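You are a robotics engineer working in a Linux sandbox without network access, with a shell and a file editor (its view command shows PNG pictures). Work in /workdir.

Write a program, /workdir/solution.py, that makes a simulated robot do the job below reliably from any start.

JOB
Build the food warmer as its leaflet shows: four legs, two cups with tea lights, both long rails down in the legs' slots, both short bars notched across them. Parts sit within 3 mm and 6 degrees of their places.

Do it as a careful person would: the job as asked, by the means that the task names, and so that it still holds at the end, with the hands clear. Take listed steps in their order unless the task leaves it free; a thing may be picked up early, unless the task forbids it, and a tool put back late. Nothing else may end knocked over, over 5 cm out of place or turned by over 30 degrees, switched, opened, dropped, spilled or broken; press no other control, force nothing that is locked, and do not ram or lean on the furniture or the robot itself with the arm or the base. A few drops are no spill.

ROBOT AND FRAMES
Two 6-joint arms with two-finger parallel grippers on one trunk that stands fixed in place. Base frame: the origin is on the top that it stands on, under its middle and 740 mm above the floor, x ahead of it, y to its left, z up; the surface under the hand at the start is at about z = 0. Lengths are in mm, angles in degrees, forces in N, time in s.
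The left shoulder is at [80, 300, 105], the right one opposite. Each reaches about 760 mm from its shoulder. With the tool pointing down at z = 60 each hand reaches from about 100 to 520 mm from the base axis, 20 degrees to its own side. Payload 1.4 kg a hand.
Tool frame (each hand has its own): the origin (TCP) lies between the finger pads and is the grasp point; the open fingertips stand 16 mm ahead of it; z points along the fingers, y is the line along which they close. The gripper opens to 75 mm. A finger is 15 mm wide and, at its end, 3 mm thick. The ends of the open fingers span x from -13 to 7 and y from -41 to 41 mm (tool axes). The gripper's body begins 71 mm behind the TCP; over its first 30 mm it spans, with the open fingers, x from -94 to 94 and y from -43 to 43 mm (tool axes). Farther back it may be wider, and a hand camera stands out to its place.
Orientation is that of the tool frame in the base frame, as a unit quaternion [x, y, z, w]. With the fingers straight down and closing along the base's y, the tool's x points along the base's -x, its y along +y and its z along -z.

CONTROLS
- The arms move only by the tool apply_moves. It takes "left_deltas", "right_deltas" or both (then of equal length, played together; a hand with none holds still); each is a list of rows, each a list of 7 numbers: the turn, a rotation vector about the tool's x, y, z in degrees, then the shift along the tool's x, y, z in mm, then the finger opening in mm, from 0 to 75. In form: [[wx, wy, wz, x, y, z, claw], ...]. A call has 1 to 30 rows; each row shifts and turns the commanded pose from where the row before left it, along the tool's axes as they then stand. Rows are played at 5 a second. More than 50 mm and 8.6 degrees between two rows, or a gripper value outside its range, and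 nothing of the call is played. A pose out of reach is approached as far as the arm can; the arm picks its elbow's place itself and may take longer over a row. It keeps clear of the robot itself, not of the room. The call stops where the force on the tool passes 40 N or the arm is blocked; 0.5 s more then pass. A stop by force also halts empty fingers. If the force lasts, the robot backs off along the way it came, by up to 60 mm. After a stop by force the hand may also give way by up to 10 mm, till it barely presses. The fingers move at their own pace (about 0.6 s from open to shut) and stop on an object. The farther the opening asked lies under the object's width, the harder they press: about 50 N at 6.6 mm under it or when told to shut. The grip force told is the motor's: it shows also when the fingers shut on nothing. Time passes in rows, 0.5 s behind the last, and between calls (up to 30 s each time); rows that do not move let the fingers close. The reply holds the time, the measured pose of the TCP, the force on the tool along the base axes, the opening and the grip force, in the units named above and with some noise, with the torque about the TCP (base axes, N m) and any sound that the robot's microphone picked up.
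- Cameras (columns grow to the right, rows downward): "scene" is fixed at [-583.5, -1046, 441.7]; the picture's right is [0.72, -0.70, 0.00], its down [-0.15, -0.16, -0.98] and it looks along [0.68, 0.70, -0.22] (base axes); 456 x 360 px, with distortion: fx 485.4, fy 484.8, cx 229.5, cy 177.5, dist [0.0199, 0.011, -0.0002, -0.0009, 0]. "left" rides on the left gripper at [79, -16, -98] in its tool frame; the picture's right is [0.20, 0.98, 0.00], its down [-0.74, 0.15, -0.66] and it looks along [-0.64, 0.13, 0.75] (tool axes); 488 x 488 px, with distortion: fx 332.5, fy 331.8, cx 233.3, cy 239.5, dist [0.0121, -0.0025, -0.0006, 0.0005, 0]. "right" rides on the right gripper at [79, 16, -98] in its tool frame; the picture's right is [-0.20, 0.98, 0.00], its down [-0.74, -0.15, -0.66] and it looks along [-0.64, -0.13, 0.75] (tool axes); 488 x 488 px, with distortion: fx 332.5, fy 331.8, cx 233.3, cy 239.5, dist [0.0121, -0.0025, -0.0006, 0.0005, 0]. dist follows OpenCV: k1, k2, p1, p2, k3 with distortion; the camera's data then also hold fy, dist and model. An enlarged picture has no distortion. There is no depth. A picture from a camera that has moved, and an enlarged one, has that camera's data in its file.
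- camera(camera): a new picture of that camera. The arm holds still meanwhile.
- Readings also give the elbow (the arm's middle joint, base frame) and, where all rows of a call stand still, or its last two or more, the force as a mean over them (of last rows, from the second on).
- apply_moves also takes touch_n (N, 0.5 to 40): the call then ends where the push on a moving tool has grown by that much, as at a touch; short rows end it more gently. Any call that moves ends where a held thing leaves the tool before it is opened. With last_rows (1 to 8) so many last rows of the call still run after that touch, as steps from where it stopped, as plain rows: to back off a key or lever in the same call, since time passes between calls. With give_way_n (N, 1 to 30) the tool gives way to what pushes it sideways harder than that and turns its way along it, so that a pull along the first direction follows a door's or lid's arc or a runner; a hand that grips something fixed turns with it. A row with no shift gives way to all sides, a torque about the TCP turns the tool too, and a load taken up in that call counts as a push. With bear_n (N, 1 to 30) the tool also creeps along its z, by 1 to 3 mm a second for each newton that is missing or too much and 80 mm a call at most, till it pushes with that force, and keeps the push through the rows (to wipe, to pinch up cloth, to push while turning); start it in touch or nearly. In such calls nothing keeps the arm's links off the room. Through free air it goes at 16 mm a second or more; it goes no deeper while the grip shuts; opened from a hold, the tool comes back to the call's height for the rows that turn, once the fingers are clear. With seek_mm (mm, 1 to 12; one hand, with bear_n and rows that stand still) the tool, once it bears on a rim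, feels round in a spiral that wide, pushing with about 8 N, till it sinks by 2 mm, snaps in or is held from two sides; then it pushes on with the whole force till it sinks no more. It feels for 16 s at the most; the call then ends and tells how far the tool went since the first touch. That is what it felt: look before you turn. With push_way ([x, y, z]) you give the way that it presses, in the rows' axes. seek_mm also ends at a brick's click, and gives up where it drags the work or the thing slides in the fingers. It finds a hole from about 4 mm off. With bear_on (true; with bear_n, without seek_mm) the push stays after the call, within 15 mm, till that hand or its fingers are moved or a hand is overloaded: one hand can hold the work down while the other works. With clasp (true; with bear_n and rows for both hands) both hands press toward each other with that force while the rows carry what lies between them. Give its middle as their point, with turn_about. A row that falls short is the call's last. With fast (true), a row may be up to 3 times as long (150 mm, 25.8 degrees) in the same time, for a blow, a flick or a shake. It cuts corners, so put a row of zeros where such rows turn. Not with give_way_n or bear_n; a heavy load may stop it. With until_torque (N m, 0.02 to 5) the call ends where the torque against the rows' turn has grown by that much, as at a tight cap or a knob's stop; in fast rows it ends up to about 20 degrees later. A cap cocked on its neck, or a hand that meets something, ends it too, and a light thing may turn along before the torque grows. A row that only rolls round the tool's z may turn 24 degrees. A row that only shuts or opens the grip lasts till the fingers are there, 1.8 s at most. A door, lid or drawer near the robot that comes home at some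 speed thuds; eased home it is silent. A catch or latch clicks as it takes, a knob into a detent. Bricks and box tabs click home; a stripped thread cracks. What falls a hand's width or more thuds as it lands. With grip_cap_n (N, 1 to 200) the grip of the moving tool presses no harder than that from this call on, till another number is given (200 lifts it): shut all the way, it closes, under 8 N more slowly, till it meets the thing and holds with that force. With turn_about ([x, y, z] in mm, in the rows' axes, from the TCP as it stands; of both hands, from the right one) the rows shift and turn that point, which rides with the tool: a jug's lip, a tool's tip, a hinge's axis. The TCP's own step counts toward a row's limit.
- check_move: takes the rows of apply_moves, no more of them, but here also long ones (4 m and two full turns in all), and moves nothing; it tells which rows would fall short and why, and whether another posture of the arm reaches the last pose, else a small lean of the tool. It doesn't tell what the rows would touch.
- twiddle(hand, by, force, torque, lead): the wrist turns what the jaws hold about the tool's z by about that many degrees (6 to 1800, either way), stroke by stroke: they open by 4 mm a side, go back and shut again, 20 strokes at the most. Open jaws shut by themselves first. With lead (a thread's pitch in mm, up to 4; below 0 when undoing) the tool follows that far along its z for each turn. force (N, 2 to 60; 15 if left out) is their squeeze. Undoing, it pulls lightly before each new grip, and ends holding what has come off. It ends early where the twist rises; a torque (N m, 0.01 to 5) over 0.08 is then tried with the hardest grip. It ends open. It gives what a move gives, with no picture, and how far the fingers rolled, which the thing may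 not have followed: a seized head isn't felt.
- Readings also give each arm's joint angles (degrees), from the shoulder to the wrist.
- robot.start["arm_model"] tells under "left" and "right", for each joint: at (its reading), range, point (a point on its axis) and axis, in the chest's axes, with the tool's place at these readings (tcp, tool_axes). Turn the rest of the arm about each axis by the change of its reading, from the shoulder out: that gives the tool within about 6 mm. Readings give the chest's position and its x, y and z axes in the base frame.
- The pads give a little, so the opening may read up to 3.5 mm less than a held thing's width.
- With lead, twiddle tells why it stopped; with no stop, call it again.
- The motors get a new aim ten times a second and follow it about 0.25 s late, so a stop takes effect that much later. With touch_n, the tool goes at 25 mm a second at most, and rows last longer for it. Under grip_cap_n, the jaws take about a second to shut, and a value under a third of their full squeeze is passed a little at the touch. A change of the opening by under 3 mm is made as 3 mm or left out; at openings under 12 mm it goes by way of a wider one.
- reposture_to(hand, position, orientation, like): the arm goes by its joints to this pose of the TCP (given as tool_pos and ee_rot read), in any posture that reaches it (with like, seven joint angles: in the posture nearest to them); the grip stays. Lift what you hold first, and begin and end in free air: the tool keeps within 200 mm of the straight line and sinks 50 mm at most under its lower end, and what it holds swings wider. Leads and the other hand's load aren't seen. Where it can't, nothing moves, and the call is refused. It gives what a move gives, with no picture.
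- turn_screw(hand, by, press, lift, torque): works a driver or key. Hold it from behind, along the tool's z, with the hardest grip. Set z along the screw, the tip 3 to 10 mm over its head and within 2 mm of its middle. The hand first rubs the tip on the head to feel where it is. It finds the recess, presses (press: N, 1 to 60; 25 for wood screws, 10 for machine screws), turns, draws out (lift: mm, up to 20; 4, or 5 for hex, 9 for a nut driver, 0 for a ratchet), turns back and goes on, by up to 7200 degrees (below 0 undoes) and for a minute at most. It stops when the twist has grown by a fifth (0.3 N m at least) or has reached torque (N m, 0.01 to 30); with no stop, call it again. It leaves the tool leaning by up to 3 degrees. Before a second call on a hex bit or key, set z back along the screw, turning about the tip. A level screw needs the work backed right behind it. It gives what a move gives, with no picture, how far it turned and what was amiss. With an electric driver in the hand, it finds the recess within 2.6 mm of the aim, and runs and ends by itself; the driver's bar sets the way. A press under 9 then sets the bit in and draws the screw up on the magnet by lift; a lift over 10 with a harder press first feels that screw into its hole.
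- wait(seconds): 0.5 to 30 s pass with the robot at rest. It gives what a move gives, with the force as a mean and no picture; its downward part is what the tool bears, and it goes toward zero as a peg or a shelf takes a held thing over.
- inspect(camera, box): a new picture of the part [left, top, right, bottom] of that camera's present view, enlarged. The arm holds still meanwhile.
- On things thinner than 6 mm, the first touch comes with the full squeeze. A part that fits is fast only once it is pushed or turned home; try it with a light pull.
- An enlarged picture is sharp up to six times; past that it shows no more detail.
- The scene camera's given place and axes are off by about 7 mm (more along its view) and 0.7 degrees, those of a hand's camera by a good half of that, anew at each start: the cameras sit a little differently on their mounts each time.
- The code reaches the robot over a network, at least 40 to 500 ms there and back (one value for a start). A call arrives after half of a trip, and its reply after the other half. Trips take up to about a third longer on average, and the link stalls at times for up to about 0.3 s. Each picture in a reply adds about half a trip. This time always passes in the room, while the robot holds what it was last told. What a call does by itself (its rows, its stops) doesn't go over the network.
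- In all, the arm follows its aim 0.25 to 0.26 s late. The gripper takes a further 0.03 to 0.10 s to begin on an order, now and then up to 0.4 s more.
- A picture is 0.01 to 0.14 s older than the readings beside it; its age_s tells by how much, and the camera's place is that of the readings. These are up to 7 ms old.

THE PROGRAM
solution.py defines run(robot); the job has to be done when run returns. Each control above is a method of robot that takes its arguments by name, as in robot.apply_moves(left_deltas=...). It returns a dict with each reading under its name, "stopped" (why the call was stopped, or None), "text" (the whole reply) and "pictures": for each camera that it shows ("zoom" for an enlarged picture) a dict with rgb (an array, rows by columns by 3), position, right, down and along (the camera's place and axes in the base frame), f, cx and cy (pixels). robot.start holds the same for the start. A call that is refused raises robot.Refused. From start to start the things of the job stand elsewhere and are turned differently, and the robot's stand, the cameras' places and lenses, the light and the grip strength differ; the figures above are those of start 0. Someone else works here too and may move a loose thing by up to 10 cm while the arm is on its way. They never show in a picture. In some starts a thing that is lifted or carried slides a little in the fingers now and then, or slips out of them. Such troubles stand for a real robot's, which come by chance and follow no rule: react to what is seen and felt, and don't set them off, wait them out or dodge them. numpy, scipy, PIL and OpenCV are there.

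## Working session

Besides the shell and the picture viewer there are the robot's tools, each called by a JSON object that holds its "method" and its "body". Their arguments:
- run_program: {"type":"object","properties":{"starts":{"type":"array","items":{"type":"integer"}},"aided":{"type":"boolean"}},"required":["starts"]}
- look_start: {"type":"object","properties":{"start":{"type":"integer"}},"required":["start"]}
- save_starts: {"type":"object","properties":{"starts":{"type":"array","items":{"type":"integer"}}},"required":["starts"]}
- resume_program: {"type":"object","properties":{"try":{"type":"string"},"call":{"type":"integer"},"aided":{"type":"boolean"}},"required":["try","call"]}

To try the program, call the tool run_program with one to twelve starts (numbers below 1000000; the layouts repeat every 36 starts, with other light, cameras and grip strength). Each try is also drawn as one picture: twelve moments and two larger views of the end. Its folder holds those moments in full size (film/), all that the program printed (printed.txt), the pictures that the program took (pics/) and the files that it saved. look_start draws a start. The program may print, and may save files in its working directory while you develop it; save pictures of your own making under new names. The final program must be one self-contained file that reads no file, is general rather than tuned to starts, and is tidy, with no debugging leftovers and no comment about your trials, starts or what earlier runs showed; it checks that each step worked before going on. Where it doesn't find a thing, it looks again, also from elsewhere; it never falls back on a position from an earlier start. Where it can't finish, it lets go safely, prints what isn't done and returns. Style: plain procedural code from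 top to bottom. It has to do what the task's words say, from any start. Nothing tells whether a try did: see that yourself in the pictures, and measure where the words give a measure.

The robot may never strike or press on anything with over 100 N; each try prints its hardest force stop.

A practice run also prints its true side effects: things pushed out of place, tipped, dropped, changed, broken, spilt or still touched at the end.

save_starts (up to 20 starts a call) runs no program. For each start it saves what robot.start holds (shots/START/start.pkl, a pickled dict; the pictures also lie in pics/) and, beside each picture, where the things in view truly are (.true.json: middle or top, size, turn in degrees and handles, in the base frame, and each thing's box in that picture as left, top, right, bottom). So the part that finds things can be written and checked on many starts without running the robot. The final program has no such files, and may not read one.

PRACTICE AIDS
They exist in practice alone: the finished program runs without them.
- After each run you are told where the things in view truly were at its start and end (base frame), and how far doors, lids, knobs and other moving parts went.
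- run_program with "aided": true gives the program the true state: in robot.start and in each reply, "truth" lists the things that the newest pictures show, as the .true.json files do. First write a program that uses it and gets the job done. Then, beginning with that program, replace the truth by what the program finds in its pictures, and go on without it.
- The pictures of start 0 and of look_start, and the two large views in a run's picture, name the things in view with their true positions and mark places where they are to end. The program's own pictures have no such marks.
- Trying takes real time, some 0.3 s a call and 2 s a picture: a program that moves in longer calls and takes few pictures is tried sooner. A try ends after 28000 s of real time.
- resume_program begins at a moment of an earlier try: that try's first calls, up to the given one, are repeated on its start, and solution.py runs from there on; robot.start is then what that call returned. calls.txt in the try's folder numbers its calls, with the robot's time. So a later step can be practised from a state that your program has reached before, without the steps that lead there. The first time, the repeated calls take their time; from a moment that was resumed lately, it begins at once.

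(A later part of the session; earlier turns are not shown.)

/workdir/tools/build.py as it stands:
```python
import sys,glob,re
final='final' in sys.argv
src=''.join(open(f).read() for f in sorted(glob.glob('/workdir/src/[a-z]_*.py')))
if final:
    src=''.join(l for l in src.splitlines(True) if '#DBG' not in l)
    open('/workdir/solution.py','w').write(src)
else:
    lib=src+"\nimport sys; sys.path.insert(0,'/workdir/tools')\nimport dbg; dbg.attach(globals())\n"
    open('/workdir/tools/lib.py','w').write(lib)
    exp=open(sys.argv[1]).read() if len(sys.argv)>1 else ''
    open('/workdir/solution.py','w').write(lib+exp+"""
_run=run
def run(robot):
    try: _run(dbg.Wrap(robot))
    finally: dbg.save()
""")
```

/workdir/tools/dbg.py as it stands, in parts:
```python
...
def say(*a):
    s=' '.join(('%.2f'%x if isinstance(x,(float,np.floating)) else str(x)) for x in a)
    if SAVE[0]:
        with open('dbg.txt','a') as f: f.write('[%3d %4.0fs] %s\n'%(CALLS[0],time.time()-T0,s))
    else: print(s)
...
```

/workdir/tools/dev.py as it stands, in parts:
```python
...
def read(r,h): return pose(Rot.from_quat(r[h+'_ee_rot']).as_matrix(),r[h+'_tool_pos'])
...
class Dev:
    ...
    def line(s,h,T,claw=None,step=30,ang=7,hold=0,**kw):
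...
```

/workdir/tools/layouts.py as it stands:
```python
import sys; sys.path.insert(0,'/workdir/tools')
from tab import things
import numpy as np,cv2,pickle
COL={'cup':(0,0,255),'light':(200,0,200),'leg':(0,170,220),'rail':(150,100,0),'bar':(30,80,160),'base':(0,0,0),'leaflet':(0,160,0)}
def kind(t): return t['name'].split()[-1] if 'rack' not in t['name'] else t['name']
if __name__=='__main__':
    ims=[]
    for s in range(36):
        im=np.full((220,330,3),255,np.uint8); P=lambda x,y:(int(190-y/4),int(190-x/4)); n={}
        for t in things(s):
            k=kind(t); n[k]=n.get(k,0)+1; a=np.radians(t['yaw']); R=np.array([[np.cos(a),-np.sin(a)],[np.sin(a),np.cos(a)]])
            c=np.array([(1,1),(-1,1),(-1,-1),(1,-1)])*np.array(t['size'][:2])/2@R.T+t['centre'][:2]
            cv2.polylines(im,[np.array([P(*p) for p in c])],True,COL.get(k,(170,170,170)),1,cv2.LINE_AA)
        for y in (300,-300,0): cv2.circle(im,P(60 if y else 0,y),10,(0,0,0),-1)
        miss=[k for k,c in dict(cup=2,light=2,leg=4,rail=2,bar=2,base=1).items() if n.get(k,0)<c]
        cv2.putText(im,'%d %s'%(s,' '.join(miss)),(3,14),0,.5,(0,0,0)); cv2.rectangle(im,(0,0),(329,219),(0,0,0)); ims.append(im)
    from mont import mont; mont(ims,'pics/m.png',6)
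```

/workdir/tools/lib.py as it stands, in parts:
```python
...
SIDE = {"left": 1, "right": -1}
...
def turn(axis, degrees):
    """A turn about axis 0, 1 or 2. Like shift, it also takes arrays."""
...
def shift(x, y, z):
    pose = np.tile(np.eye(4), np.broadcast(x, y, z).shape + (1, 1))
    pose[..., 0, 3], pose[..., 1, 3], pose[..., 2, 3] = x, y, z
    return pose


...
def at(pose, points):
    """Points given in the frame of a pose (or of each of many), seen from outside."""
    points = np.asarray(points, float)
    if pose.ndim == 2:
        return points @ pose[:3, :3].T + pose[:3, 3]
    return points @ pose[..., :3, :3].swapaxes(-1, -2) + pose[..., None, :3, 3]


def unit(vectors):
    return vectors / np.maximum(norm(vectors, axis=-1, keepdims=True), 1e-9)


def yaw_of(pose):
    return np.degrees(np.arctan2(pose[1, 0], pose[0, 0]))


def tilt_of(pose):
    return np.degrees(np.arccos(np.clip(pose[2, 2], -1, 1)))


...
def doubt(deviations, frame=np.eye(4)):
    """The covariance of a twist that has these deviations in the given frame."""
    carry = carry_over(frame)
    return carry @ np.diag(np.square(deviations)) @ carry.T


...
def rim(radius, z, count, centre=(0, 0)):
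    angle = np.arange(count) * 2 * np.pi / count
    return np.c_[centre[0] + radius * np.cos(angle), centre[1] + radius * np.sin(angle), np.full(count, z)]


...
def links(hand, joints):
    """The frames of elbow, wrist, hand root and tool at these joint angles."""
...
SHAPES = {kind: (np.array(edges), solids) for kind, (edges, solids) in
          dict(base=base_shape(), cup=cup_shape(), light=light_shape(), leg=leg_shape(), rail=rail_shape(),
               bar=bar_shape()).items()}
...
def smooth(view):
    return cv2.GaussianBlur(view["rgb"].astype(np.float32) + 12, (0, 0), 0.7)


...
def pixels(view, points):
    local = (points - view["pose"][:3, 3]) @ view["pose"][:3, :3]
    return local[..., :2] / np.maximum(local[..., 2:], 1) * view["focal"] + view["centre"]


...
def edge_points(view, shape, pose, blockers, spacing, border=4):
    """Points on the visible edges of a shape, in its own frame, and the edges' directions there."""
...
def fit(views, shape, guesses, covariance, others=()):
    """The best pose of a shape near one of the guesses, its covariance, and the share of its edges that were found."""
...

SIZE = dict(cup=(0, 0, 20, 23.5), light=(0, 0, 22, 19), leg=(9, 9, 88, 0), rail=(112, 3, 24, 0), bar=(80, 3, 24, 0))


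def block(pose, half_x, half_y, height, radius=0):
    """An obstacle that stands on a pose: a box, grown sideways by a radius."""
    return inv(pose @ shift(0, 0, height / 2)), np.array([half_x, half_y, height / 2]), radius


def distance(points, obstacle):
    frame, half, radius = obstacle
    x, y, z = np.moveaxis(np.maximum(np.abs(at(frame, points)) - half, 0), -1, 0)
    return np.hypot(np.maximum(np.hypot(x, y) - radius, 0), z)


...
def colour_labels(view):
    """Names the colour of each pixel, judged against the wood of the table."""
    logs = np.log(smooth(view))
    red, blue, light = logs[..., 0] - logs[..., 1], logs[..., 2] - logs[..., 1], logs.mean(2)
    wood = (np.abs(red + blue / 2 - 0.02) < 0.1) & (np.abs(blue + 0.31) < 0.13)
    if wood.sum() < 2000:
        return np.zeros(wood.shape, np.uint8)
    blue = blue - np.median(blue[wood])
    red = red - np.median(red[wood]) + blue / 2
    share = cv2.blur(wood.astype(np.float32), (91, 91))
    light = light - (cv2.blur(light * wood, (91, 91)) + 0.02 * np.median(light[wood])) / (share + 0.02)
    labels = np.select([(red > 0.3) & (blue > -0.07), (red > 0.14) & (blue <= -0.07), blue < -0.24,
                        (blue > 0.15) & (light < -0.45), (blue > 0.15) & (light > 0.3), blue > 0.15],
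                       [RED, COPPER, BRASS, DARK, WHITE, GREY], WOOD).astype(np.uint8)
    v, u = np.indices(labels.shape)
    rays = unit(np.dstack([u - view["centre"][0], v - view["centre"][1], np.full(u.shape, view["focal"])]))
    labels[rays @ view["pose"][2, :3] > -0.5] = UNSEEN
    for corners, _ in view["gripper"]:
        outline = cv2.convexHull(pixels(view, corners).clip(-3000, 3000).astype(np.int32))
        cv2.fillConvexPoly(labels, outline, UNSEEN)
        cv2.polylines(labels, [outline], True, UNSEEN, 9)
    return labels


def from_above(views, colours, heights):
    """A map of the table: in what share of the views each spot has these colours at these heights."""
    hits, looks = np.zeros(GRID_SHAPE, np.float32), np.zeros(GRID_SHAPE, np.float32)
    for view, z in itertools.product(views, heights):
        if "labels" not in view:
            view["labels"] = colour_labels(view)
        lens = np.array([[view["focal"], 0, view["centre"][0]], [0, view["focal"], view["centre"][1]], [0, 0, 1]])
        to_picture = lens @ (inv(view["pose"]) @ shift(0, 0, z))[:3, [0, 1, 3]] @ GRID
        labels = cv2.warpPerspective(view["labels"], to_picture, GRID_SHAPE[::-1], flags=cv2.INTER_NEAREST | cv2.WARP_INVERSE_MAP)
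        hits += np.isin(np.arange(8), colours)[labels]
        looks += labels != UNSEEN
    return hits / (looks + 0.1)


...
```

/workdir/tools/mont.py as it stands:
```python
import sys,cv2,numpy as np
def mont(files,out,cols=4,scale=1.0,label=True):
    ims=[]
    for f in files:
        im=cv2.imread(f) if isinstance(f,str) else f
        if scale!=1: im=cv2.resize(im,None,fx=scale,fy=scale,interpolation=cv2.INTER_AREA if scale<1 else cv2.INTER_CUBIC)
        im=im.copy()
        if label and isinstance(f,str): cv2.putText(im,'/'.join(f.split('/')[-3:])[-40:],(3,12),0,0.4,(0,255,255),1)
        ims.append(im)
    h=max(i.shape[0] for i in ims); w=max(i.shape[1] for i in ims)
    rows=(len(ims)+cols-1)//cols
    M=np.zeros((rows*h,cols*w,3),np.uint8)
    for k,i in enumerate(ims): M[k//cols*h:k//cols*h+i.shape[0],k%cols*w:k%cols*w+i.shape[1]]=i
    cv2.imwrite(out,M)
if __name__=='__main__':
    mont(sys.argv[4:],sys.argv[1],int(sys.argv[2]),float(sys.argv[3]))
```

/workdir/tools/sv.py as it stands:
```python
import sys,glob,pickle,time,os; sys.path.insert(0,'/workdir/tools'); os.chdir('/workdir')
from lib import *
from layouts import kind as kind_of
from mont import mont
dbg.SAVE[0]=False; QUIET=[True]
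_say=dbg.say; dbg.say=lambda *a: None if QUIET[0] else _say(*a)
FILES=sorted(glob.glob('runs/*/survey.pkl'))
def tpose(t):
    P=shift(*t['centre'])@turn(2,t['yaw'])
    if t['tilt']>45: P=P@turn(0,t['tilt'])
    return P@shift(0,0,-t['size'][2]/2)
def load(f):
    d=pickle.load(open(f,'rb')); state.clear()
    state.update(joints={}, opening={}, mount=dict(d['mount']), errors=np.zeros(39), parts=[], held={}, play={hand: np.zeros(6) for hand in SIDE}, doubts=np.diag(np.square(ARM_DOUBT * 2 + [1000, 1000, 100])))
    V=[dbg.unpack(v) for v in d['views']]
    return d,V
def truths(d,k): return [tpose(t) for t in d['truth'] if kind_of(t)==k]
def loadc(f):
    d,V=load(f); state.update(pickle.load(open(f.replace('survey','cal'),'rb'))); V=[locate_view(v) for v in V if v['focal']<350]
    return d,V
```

View /workdir/pics/m.png

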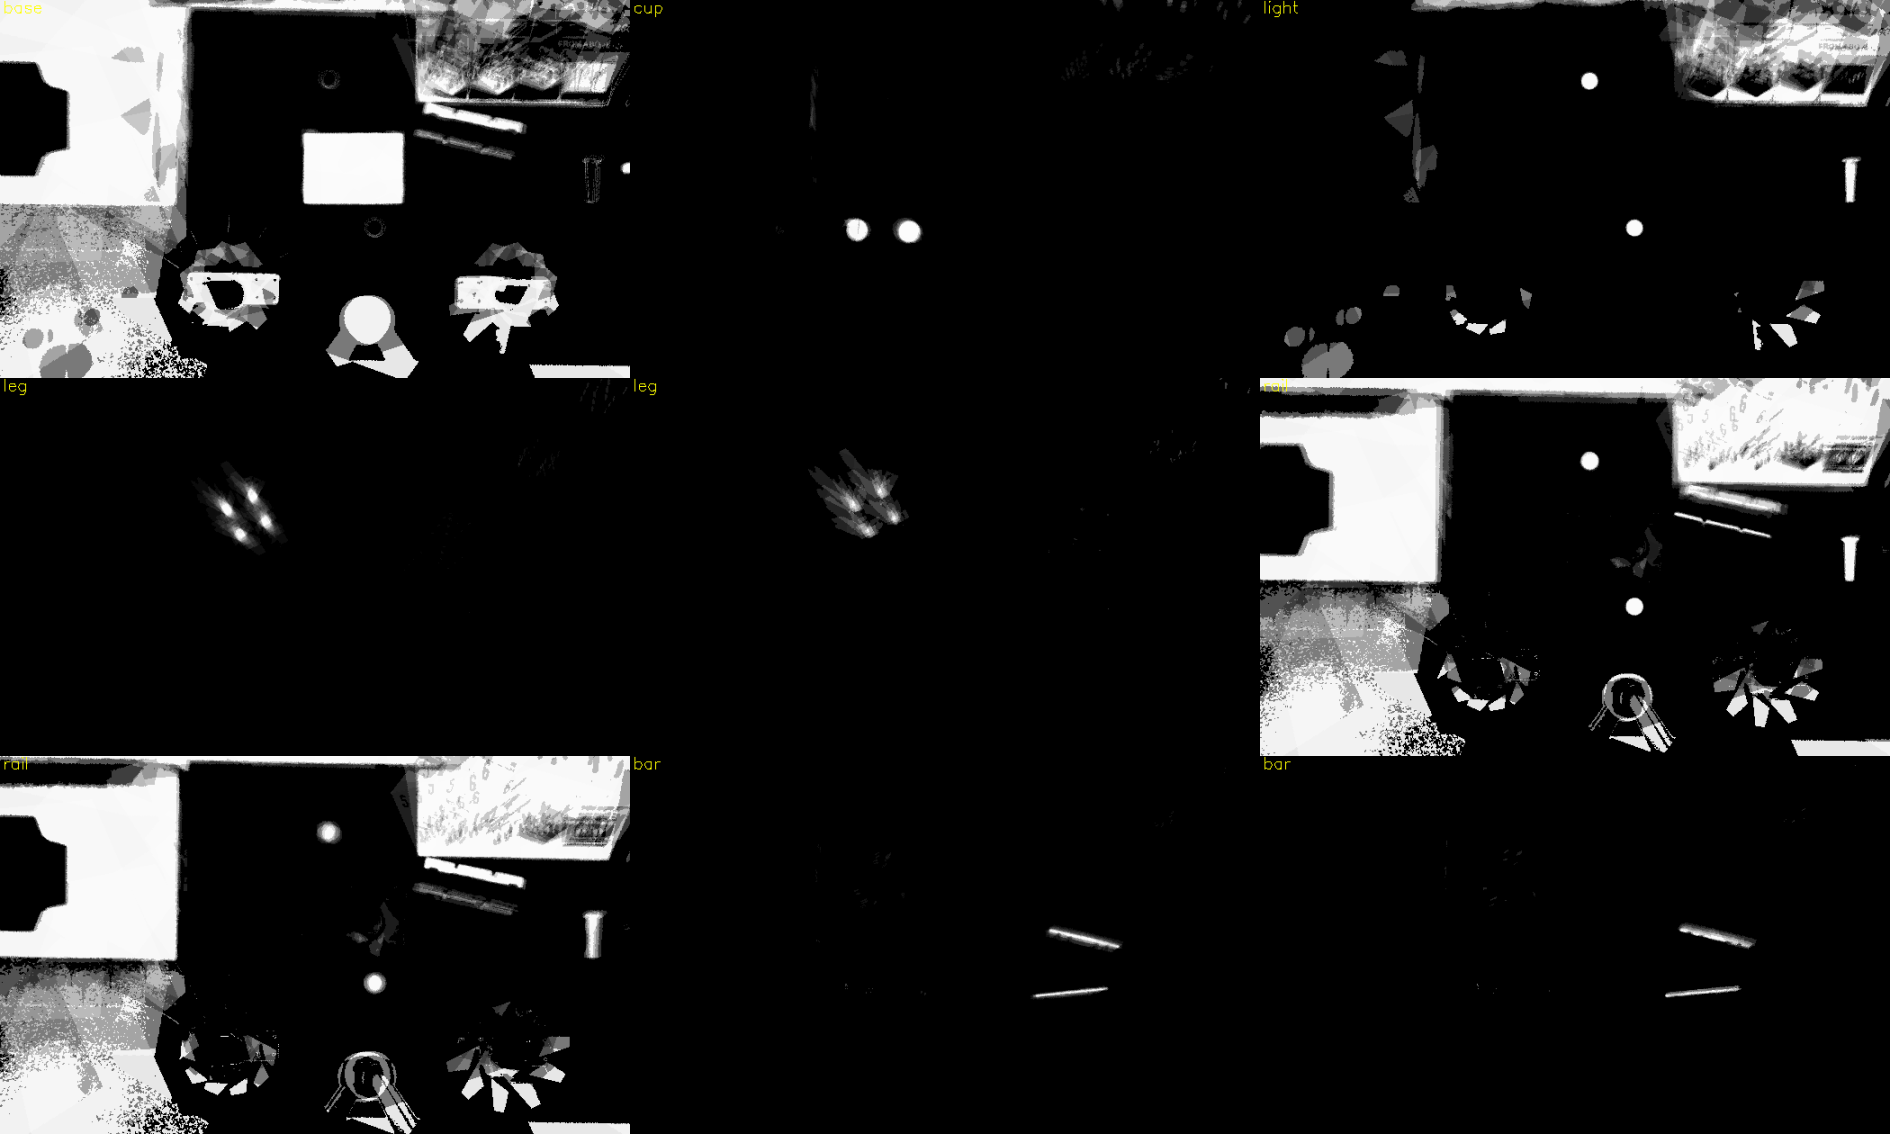

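```bash
cd /workdir && cat > src/f_find.py <<'E'


# ---------------------------------------------------------------- finding things

UNSEEN, WOOD, SEAM, DARK, GREY, WHITE, RED, COPPER, BRASS = range(9)
GRID, GRID_SHAPE = np.array([[0, 2, -100], [2, 0, -580], [0, 0, 1.0]]), (385, 700)
HALF_TURN = turn(2, np.array([0, 180]))
FLAT = list(HALF_TURN @ shift(0, 12, 3) @ turn(0, 90))
LYING = [half @ shift(-44, 0, 9) @ turn(1, 90) @ turn(2, roll) for half in HALF_TURN for roll in (0, 90)]

# The ways a thing may rest: its colours, the heights at which they show, the half length and width of that
# patch, how far it may lean, and the poses that look alike from above.
RESTS = dict(
    base=[((DARK, GREY), (13,), 112, 80, 0.1, [np.eye(4)])],
    cup=[((RED,), (4, 16), 21, 21, 1, [np.eye(4), shift(0, 0, 20) @ turn(0, 180)])],
    light=[((WHITE,), (22,), 17, 17, 1, [np.eye(4)])],
    leg=[((BRASS,), (36, 56, 76), 9, 9, 1, list(shift(0, 0, 7) @ turn(2, np.arange(0, 180, 30)))),
         ((BRASS,), (12,), 44, 9, 3, LYING)],
    rail=[((GREY, WHITE), (27,), 112, 4, 1.5, [shift(0, 0, 4)]), ((GREY, WHITE), (6,), 112, 12, 10, FLAT)],
    bar=[((COPPER,), (14, 26), 80, 4, 1.5, [shift(0, 0, 4)]), ((COPPER,), (6,), 80, 12, 10, FLAT)])


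def colour_labels(view):
    """Names the colour of each pixel, judged against the wood of the table."""
    logs = np.log(smooth(view))
    red, blue, light = logs[..., 0] - logs[..., 1], logs[..., 2] - logs[..., 1], logs.mean(2)
    wood = (np.abs(red + blue / 2 - 0.02) < 0.1) & (np.abs(blue + 0.31) < 0.13)
    if wood.sum() < 2000:
        return np.zeros(wood.shape, np.uint8)
    blue = blue - np.median(blue[wood])
    red = red - np.median(red[wood]) + blue / 2
    share = cv2.blur(wood.astype(np.float32), (91, 91))
    light = light - (cv2.blur(light * wood, (91, 91)) + 0.02 * np.median(light[wood])) / (share + 0.02)
    rough = cv2.morphologyEx(cv2.blur(light, (3, 3)), cv2.MORPH_GRADIENT, np.ones((5, 5))) > 0.13
    labels = np.select([(red > 0.3) & (blue > -0.07), (red > 0.14) & (blue <= -0.07), blue < -0.24,
                        (blue > 0.15) & (light < -0.45), (blue > 0.15) & (light > 0.3), blue > 0.15, rough],
                       [RED, COPPER, BRASS, DARK, WHITE, GREY, SEAM], WOOD).astype(np.uint8)
    v, u = np.indices(labels.shape)
    rays = unit(np.dstack([u - view["centre"][0], v - view["centre"][1], np.full(u.shape, view["focal"])]))
    labels[rays @ view["pose"][2, :3] > -0.5] = UNSEEN
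    shoulder, elbow = (60, 300 * SIDE[view["hand"]], 0), links(view["hand"], view["joints"])[0]
    arm = [rim(48, 0, 12) + shoulder, rim(55, 150, 12) + shoulder, at(elbow, rim(45, -100, 12))]
    for corners in [corners for corners, _ in view["gripper"]] + [np.r_[arm[0], arm[1]], np.r_[arm[1], arm[2]]]:
        corners = corners[at(inv(view["pose"]), corners)[:, 2] > 5]
        if len(corners) > 2:
            outline = cv2.convexHull(pixels(view, corners).clip(-9000, 9000).astype(np.int32))
            cv2.fillConvexPoly(labels, outline, UNSEEN)
            cv2.polylines(labels, [outline], True, UNSEEN, 9)
    return labels


def from_above(views, colours, heights):
    """A map of the table: in what share of the views each spot has these colours at these heights."""
    hits, looks = np.zeros(GRID_SHAPE, np.float32), np.zeros(GRID_SHAPE, np.float32)
    for view, z in itertools.product(views, heights):
        if "labels" not in view:
            view["labels"] = colour_labels(view)
        lens = np.array([[view["focal"], 0, view["centre"][0]], [0, view["focal"], view["centre"][1]], [0, 0, 1]])
        to_picture = lens @ (inv(view["pose"]) @ shift(0, 0, z))[:3, [0, 1, 3]] @ GRID
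        labels = cv2.warpPerspective(view["labels"], to_picture, GRID_SHAPE[::-1], flags=cv2.WARP_INVERSE_MAP)
        hits += np.isin(np.arange(9), colours)[labels]
        looks += labels != UNSEEN
    return hits / (looks + 0.1)


def cell(point):
    return (inv(GRID) @ (point[0], point[1], 1))[:2].astype(int)


def patches(evidence, half_length, half_width):
    """The places and turns at which a patch of this size stands out from what lies around it, with their scores."""
    reach = int(np.hypot(half_length, half_width)) // 2 + 8
    x, y = np.indices((2 * reach + 1,) * 2) * 2.0 - 2 * reach
    best, best_yaw = np.full(GRID_SHAPE, -1, np.float32), np.zeros(GRID_SHAPE)
    for yaw in np.arange(0, 180, 360 / half_length) if half_length > half_width else [0]:
        cos, sin = np.cos(np.radians(yaw)), np.sin(np.radians(yaw))
        outside = np.maximum(np.abs(x * cos + y * sin) - half_length, np.abs(y * cos - x * sin) - half_width)
        inner, ring = outside < 0, (outside > 5) & (outside < 13)
        score = cv2.filter2D(evidence, -1, inner / inner.sum() - 1.3 * ring / ring.sum())
        best_yaw[score > best] = yaw
        best = np.maximum(best, score)
    found = []
    while best[:-15].max() > 0.2 and len(found) < 8:
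        row, column = np.unravel_index(best[:-15].argmax(), GRID_SHAPE)
        pose = shift(*(GRID @ (column, row, 1))[:2], 0) @ turn(2, best_yaw[row, column])
        found.append((best[row, column], pose))
        ends = at(pose, [(half_length - half_width, 0, 0), (half_width - half_length, 0, 0)])
        cv2.line(best, cell(ends[0]), cell(ends[1]), -1, 2 * half_width + 8)
    return found


def middle(kind, pose):
    return at(pose, (0, 0, SIZE[kind][2] / 2))


def best_views(views, kind, pose):
    """The views that show a good deal of a thing, the best first."""
    counts = [len(edge_points(view, SHAPES[kind], pose, view["gripper"], 4)[0]) for view in views]
    return [views[i] for i in np.argsort(counts)[::-1] if counts[i] > max(15, max(counts) / 4)]


def find(kind, views, count, known):
    """The poses of up to so many things of a kind that these views show, apart from the known parts."""
    candidates = [(score, patch, rest) for rest in RESTS[kind] for score, patch in patches(from_above(views, *rest[:2]), *rest[2:4])]
    taken = [part_block(kind, part["pose"]) for part in known if part["kind"] == kind]
    found = []
    for score, patch, (_, _, half_length, half_width, lean, poses) in sorted(candidates, key=lambda c: -c[0]):
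        guesses = patch @ np.array(poses)
        if len(found) == count or any(distance(middle(kind, guesses[0]), other) < 14 for other in taken):
            continue
        yaw = 2.5 if half_length > half_width else 12 if kind == "leg" else 0.1
        covariance = doubt((5, 4, 4, lean, min(lean, 2), yaw), inv(guesses[0]) @ patch)
        shown = best_views(views, kind, guesses[0])[:3]
        fits = [fit([view], SHAPES[kind], guesses, covariance) for view in shown]
        dbg.say("candidate", kind, half_width, score, patch[:2, 3], [round(f[2], 2) for f in fits])  #DBG
        if fits and np.mean(sorted(share for _, _, share in fits)[-2:]) > 0.4:
            found.append(max(fits, key=lambda result: result[2])[0])
            taken.append(part_block(kind, found[-1]))
    return found


def find_leaflet(views):
    """The leaflet as an obstacle. It leans back from its long front edge, where the wood ends."""
    paper, wood = from_above(views, (DARK, GREY, WHITE), (0,)), from_above(views, (WOOD, SEAM), (0,))
    edges = patches(paper * np.roll(wood, 5, 0), 210, 5)
    return [block(edge_pose @ turn(2, 90 if edge_pose[0, 1] > 0 else -90) @ shift(5, 0, 0) @ turn(1, 35), 10, 215, 330)
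            for score, edge_pose in edges[:1]]
E
python - <<'E'
p='/workdir/src/e_room.py'; s=open(p).read()
s=s.replace('''SIZE = dict(cup=(0, 0, 20, 23.5), light=(0, 0, 22, 19), leg=(9, 9, 88, 0), rail=(112, 3, 24, 0), bar=(80, 3, 24, 0))
''','''SIZE = dict(base=(112, 80, 13, 0), cup=(0, 0, 20, 23.5), light=(0, 0, 22, 19), leg=(9, 9, 88, 0),
            rail=(112, 3, 24, 0), bar=(80, 3, 24, 0))
''').replace('''def distance(points''','''def part_block(kind, pose):
    return block(pose, *SIZE[kind])


def distance(points''')
open(p,'w').write(s)
E
python tools/build.py && cat > tools/sv4.py <<'E'
from sv import *
import lib
COUNT=dict(cup=2,light=2,leg=4,rail=2,bar=2)
for f in FILES:
    if len(sys.argv)>1 and not any('start'+a+'/' in f for a in sys.argv[1:]): continue
    d,V=loadc(f); t0=time.time(); print(f[5:18]); C=[]
    dbg.say=lambda *a: C.append(a) if a[0]=='candidate' else None
    for k,n in COUNT.items():
        C.clear(); F=find(k,V,n,[]); T=truths(d,k); out=[]
        for P in F:
            Q=min(T,key=lambda Q:norm(middle(k,Q)-middle(k,P))); e=middle(k,P)-middle(k,Q); dy=(yaw_of(P)-yaw_of(Q)+90)%180-90
            out.append('(%.0f,%.0f,%.0f|%s t%.0f)'%(*e,'%.0f'%dy if k not in('cup','light') else '',tilt_of(P)))
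        print('  ',k,'' if len(F)==n else 'MISSING',*out,'|',' '.join('%d:%.2f%s'%(c[2],c[3],[float(x) for x in c[5]]) for c in C))
    L=find_leaflet(V); paper, wood = from_above(V, (DARK, GREY, WHITE), (0,)), from_above(V, (WOOD, SEAM), (0,))
    print('   leaflet',[(round(float(s),2),P[:2,3],round(yaw_of(P))) for s,P in patches(paper * np.roll(wood, 5, 0), 210, 5)[:3]],[inv(b[0])[:3,3] for b in L],[T[:2,3] for T in truths(d,'leaflet')],'%.0fs'%(time.time()-t0))
E
python tools/sv4.py
```

```text
017_start22/s
   cup  (-9,2,-1| t180) (-7,-1,-1| t180) | 21:0.86[0.71, 0.7, 0.65] 21:0.85[0.71, 0.68, 0.59]
   light  (-8,1,-3| t0) (-9,1,-1| t0) | 17:0.84[0.48, 0.51, 0.51] 17:0.82[0.51, 0.47]
   leg  (-6,1,-2|3 t1) (-7,-1,-1|-1 t0) (-6,1,-1|0 t0) (-6,1,-1|4 t1) | 9:0.72[0.57, 0.51, 0.58] 9:0.69[0.6, 0.53, 0.46] 9:0.67[0.61, 0.62, 0.59] 9:0.65[0.62, 0.59, 0.57]
   rail  (-7,-2,-1|0 t1) (-7,-2,-2|0 t1) | 4:0.74[0.72, 0.71, 0.7] 4:0.68[0.74, 0.73, 0.66]
   bar  (-4,-1,-2|1 t1) (-5,-3,3|0 t1) | 4:0.73[0.74, 0.72, 0.78] 4:0.69[0.82, 0.76, 0.73]
   leaflet [(0.73, array([440.,  44.]), 89), (0.68, array([ 452., -576.]), 91), (0.42, array([ 446., -234.]), 93)] [array([539.63,  42.51, 135.16])] [] 8s
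018_start103/
   cup MISSING (10,-0,-3| t0) | 21:0.84[0.71, 0.76, 0.65] 21:0.40[0.33, 0.29, 0.41] 21:0.38[0.35, 0.34, 0.31]
   light  (10,4,-4| t0) (11,3,-2| t0) | 17:0.83[0.53, 0.4, 0.46] 17:0.82[0.53, 0.44, 0.54]
   leg  (10,-3,1|-8 t0) (9,-0,-1|-1 t0) (10,-3,-2|-13 t0) (10,-1,-0|-1 t0) | 9:0.58[0.51, 0.52, 0.48] 9:0.57[0.62, 0.54, 0.49] 9:0.55[0.55, 0.56, 0.5] 9:0.54[0.63, 0.59, 0.64]
   rail  (7,-1,-3|-1 t1) (1,1,3|-1 t0) | 4:0.69[0.62, 0.75, 0.71] 4:0.43[0.57, 0.56, 0.63]
   bar  (5,4,3|-1 t1) (8,2,4|-1 t2) | 4:0.59[0.84, 0.76, 0.71] 4:0.50[0.77, 0.65, 0.7]
   leaflet [(0.71, array([ 450., -168.]), 89), (0.4, array([ 452., -408.]), 91), (0.36, array([452.,  56.]), 89)] [array([ 549.63, -169.49,  135.16])] [array([ 536., -162.])] 8s
018_start104/
   cup  (-7,1,-1| t180) (-7,-5,-3| t0) | 21:0.85[0.6, 0.65, 0.59] 21:0.60[0.72, 0.65, 0.6]
   light  (-3,3,-2| t0) (-7,1,-2| t0) | 17:0.83[0.48, 0.45, 0.46] 17:0.81[0.49, 0.53]
   leg  (-3,-2,-1|-0 t1) (-2,-1,-2|0 t1) (-3,-0,-1|-0 t0) (-3,-1,-2|-2 t0) | 9:0.69[0.62, 0.61, 0.45] 9:0.64[0.61, 0.6, 0.52] 9:0.64[0.56, 0.67, 0.6] 9:0.61[0.57, 0.64, 0.57]
   rail  (-11,-5,-2|-1 t2) (-10,1,3|-1 t0) | 4:0.74[0.25, 0.31] 4:0.70[0.26, 0.28] 4:0.65[0.18, 0.15, 0.23] 4:0.58[0.74, 0.74, 0.71] 12:0.55[0.35, 0.37, 0.2] 4:0.52[0.62, 0.62, 0.66]
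   bar  (-10,-2,-4|-0 t0) (-10,-1,-4|-0 t0) | 4:0.58[0.71, 0.76, 0.79] 4:0.53[0.73, 0.67, 0.79]
   leaflet [(0.58, array([ 526., -532.]), 91), (0.41, array([264., 524.]), 74), (0.38, array([482.,  82.]), 89)] [array([ 625.63, -530.51,  135.16])] [] 8s
018_start72/s
   cup  (2,-2,-1| t180) (4,-1,-2| t180) | 21:0.89[0.72, 0.67, 0.66] 21:0.85[0.62, 0.74, 0.68]
   light  (3,2,-1| t0) (5,-2,-3| t0) | 17:0.83[0.44, 0.45, 0.38] 17:0.81[0.48, 0.42, 0.45]
   leg  (8,-5,1|-1 t1) (6,-2,-2|3 t0) (4,-3,-1|-0 t0) (5,-0,-2|4 t0) | 9:0.62[0.65, 0.61, 0.63] 9:0.61[0.58, 0.57, 0.6] 9:0.61[0.61, 0.55, 0.62] 9:0.58[0.5, 0.57, 0.59]
   rail  (-1,0,3|-1 t1) (-0,-2,2|-0 t0) | 4:0.75[0.64, 0.61, 0.77] 4:0.68[0.56, 0.72, 0.72]
   bar  (2,-1,-2|-0 t0) (1,1,2|-0 t3) | 4:0.79[0.74, 0.76, 0.58] 4:0.63[0.69, 0.83, 0.72]
   leaflet [(0.86, array([ 492., -318.]), 89), (0.57, array([ 490., -542.]), 89), (0.51, array([258., 764.]), 89)] [array([ 591.63, -319.49,  135.16])] [array([ 583., -315.])] 7s
018_start73/s
   cup  (-1,-2,-1| t180) (-1,-0,-2| t0) | 21:0.91[0.74, 0.67, 0.7] 21:0.86[0.71, 0.71, 0.73]
   light  (-2,-1,-3| t0) (-1,2,-4| t0) | 17:0.83[0.4, 0.45, 0.5] 17:0.81[0.51, 0.39, 0.48]
   leg  (-0,-1,-1|-1 t0) (-2,-0,-2|0 t1) (-2,-0,-1|0 t0) (-4,-2,-4|-87 t0) | 9:0.59[0.62, 0.59, 0.57] 9:0.58[0.57, 0.65, 0.61] 9:0.57[0.61, 0.68, 0.64] 9:0.56[0.55, 0.59, 0.59]
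   rail  (-1,-1,3|0 t2) (0,-0,-2|-0 t1) | 4:0.67[0.81, 0.62, 0.78] 4:0.64[0.67, 0.65, 0.7]
   bar  (-1,-3,2|1 t0) (2,-1,-2|0 t1) | 4:0.70[0.73, 0.84, 0.74] 4:0.69[0.71, 0.79, 0.74]
   leaflet [(0.82, array([ 494., -318.]), 91), (0.61, array([246., 798.]), 91), (0.56, array([ 494., -544.]), 91)] [array([ 593.63, -316.51,  135.16])] [array([ 583., -315.])] 8s
018_start76/s
   cup  (5,0,-4| t180) (4,2,-6| t180) | 21:0.85[0.63, 0.57, 0.56] 21:0.82[0.56, 0.55, 0.54]
   light  (9,2,-3| t0) (7,-1,-1| t0) | 17:0.81[0.47, 0.45, 0.51] 17:0.61[0.49]
   leg  (11,3,-0|2 t1) (10,2,-1|89 t1) (5,1,-4|0 t1) (8,4,-2|1 t0) | 9:0.68[0.49, 0.49, 0.63] 9:0.63[0.56, 0.51, 0.51] 9:0.62[0.5, 0.56, 0.46] 9:0.62[0.5, 0.55, 0.59]
   rail  (15,-1,-1|1 t2) (12,2,-4|1 t1) | 12:0.60[0.42, 0.32] 12:0.39[0.34, 0.32] 4:0.33[0.56, 0.43, 0.53] 4:0.30[0.19] 4:0.30[0.25, 0.2] 4:0.28[0.64, 0.29, 0.59]
   bar  (5,3,3|1 t1) (10,0,2|1 t1) | 4:0.47[0.58, 0.11, 0.56] 4:0.39[0.77, 0.15, 0.16]
   leaflet [(0.66, array([-100.,  586.]), 89), (0.4, array([-100.,  816.]), 89), (0.35, array([-98., 362.]), 91)] [array([ -0.37, 584.51, 135.16])] [] 8s
018_start78/s
   cup  (6,-2,-1| t180) (3,-2,-1| t180) | 21:0.87[0.72, 0.62, 0.52] 21:0.87[0.74, 0.5, 0.69]
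   light  (6,-7,0| t0) (3,-0,-1| t0) | 17:0.87[0.38, 0.36, 0.47] 17:0.86[0.46, 0.46, 0.49]
   leg  (7,-5,-2|-0 t1) (5,-3,-0|-1 t0) (5,-5,-0|-2 t0) (6,-5,0|3 t0) | 9:0.62[0.58, 0.59, 0.53] 9:0.62[0.61, 0.52, 0.6] 9:0.60[0.58, 0.61, 0.58] 9:0.59[0.57, 0.58, 0.62]
   rail  (-2,-5,-2|-0 t83) (0,-5,-3|-0 t0) | 12:0.76[0.71, 0.77, 0.7] 4:0.67[0.68, 0.66, 0.55]
   bar  (0,-4,-4|-0 t0) (-1,-1,3|-0 t3) | 4:0.74[0.77, 0.72, 0.66] 4:0.66[0.72, 0.7, 0.78]
   leaflet [(0.76, array([ 490., -324.]), 89), (0.58, array([ 488., -548.]), 89), (0.44, array([264.,  -6.]), 91)] [array([ 589.63, -325.49,  135.16])] [array([ 584., -315.])] 8s
018_start85/s
   cup  (-5,-4,1| t180) (-10,1,-1| t180) | 21:0.88[0.77, 0.65, 0.66] 21:0.86[0.75, 0.65, 0.72]
   light  (-9,4,-2| t0) (-11,-4,-2| t0) | 17:0.86[0.47, 0.39, 0.43] 17:0.83[0.47, 0.49, 0.42]
   leg  (-10,1,-2|2 t1) (-9,4,-1|3 t1) (-9,4,-2|-1 t1) (-10,5,-1|2 t1) | 9:0.63[0.58, 0.61, 0.58] 9:0.63[0.68, 0.59, 0.57] 9:0.61[0.62, 0.61, 0.61] 9:0.60[0.62, 0.61, 0.58]
   rail  (-3,1,0|1 t1) (-5,-2,4|1 t1) | 4:0.71[0.69, 0.65, 0.64] 4:0.70[0.81, 0.71, 0.7]
   bar  (-1,-1,-3|1 t1) (-3,-3,-4|1 t2) | 4:0.66[0.75, 0.65, 0.76] 4:0.64[0.74, 0.72, 0.62]
   leaflet [(0.83, array([ 440., -362.]), 91), (0.48, array([638., 160.]), 91), (0.46, array([198., -94.]), 70)] [array([ 539.63, -360.51,  135.16])] [array([ 533., -365.])] 8s
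018_start86/s
   cup  (-1,3,-0| t180) (0,-4,-0| t180) | 21:0.87[0.67, 0.71, 0.68] 21:0.83[0.72, 0.66, 0.66]
   light  (-3,2,-1| t0) (1,0,-1| t0) | 17:0.84[0.44, 0.47, 0.51] 17:0.82[0.43, 0.48, 0.47]
   leg  (-2,-3,-1|-1 t0) (-1,-2,-1|-2 t0) (1,-2,-1|3 t1) (1,0,0|0 t0) | 9:0.63[0.63, 0.62, 0.55] 9:0.62[0.54, 0.61, 0.53] 9:0.59[0.63, 0.68, 0.57] 9:0.59[0.64, 0.65, 0.56]
   rail  (-7,-4,-3|-0 t113) (-7,-3,-2|-1 t0) | 12:0.64[0.74, 0.63, 0.58] 4:0.61[0.68, 0.68, 0.68]
   bar  (-8,-3,-3|-1 t0) (-7,2,3|-1 t1) | 4:0.77[0.71, 0.76, 0.69] 4:0.65[0.8, 0.84, 0.74]
   leaflet [(0.78, array([ 486., -322.]), 89), (0.59, array([ 484., -546.]), 89), (0.45, array([232.,  96.]), 89)] [array([ 585.63, -323.49,  135.16])] [array([ 583., -315.])] 7s
018_start91/s
   cup  (12,-7,-1| t180) (10,5,1| t180) | 21:0.88[0.74, 0.6, 0.67] 21:0.66[0.3, 0.63, 0.68]
   light  (5,5,0| t0) (10,-8,-2| t0) | 17:0.82[0.43, 0.47, 0.46] 17:0.80[0.46, 0.42, 0.44]
   leg  (9,-5,-1|-2 t0) (8,-7,-0|-3 t0) (11,-5,-1|-3 t0) (11,-11,-1|-2 t0) | 9:0.65[0.53, 0.53, 0.58] 9:0.64[0.58, 0.53, 0.59] 9:0.62[0.5, 0.51, 0.57] 9:0.58[0.64, 0.58, 0.5]
   rail  (-6,-11,-4|-1 t1) (-4,-8,-3|-2 t1) | 4:0.67[0.67, 0.7, 0.72] 4:0.66[0.69, 0.62, 0.6]
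   bar  (-6,-9,-5|-2 t0) (2,0,2|-2 t2) | 4:0.77[0.7, 0.71, 0.69] 4:0.61[0.81, 0.64, 0.67]
   leaflet [(0.78, array([ 484., -328.]), 87), (0.7, array([272., 744.]), 89), (0.59, array([ 480., -552.]), 89)] [array([ 583.54, -332.47,  135.16])] [array([ 583., -315.])] 7s
018_start93/s
   cup  (-6,2,-0| t180) (-4,5,-2| t180) | 21:0.91[0.67, 0.65, 0.7] 21:0.85[0.67, 0.55, 0.68]
   light  (-1,4,-3| t0) (-4,1,-5| t1) | 17:0.84[0.47, 0.41, 0.46] 17:0.82[0.52, 0.41, 0.48]
   leg  (-6,5,0|23 t0) (-3,3,-1|-0 t0) (-4,5,-1|1 t0) (-4,3,-1|-10 t0) | 9:0.59[0.54, 0.56, 0.61] 9:0.58[0.56, 0.55, 0.58] 9:0.57[0.58, 0.47, 0.55] 9:0.56[0.54, 0.56, 0.61]
   rail  (-2,3,2|-0 t1) (-0,5,-1|0 t1) | 4:0.73[0.67, 0.65, 0.6] 4:0.60[0.65, 0.63, 0.6]
   bar  (1,2,-2|0 t0) (-0,-0,2|1 t3) | 4:0.74[0.75, 0.77, 0.81] 4:0.61[0.76, 0.81, 0.72]
   leaflet [(0.79, array([ 494., -214.]), 91), (0.64, array([244., 812.]), 91), (0.44, array([ 500., -438.]), 93)] [array([ 593.63, -212.51,  135.16])] [array([ 583., -215.])] 7s
018_start98/s
   cup  (5,-8,-1| t180) (10,-5,-1| t179) | 21:0.86[0.75, 0.59, 0.67] 21:0.82[0.65, 0.6]
   light  (-0,-4,-4| t0) (0,-2,-4| t0) | 17:0.82[0.45, 0.41, 0.44] 17:0.76[0.44, 0.58, 0.45]
   leg  (4,-10,-1|1 t1) (3,-6,-1|-1 t0) (6,-10,-1|-2 t1) (6,-11,-2|0 t0) | 9:0.64[0.52, 0.6, 0.54] 9:0.63[0.57, 0.52, 0.57] 9:0.62[0.63, 0.48, 0.59] 9:0.60[0.57, 0.55, 0.53]
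   rail  (-4,-5,3|-2 t1) (-6,-4,2|-1 t1) | 4:0.65[0.69, 0.66, 0.7] 4:0.54[0.6, 0.6, 0.62]
   bar  (-0,-0,3|-1 t0) (-7,2,3|-1 t1) | 4:0.70[0.79, 0.78, 0.81] 4:0.67[0.75, 0.75, 0.57]
   leaflet [(0.67, array([ 486., -224.]), 89), (0.37, array([ 328., -484.]), 89), (0.36, array([ 486., -448.]), 91)] [array([ 585.63, -225.49,  135.16])] [array([ 583., -215.])] 7s
```

```bash
cd /workdir && cat > tools/sv5.py <<'E'
from sv import *
import lib
lib.GRID[0,2]=200
for name in ('98','22','85'):
  f=[f for f in FILES if 'start'+name+'/' in f][0]; d,V=loadc(f)
  for i,v in enumerate(V):
    if v['hand']!='left': continue
    v['labels']=colour_labels(v); E=from_above([v],(WHITE,),(0,)); U=from_above([v],(UNSEEN,),(0,))
    y=300 if name!='22' else 550
    col=E[:,cell((0,y))[0]-10:cell((0,y))[0]+10].mean(1); r=np.nonzero(col[210:]>0.6)[0]
    if len(r): print(name,i,'cam',v['pose'][:3,3].round(),'edge x at z=0',200+2*(r[0]+210))
f=[f for f in FILES if 'start103/' in f][0]; d,V=loadc(f); ims=[]
PAL=np.array([(0,0,0),(90,140,170),(0,120,0),(60,40,40),(200,150,120),(255,255,255),(0,0,255),(255,0,255),(0,255,255)],np.uint8)
for v in V[4:8]: ims+=[v['rgb'][:,:,::-1].copy(),PAL[colour_labels(v)]]
mont(ims,'pics/m.png',4,0.9)
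E
python tools/sv5.py
```

```text
98 1 cam [287. 187. 539.] edge x at z=0 738
98 2 cam [313. 320. 542.] edge x at z=0 728
98 3 cam [271. 451. 541.] edge x at z=0 716
98 8 cam [235. 227. 461.] edge x at z=0 722
98 9 cam [157. 137. 458.] edge x at z=0 732
22 2 cam [316. 321. 517.] edge x at z=0 660
22 3 cam [272. 447. 519.] edge x at z=0 656
22 8 cam [240. 230. 441.] edge x at z=0 654
85 1 cam [301. 194. 519.] edge x at z=0 738
85 2 cam [323. 329. 522.] edge x at z=0 654
85 3 cam [279. 461. 517.] edge x at z=0 652
85 9 cam [183. 143. 431.] edge x at z=0 644
```

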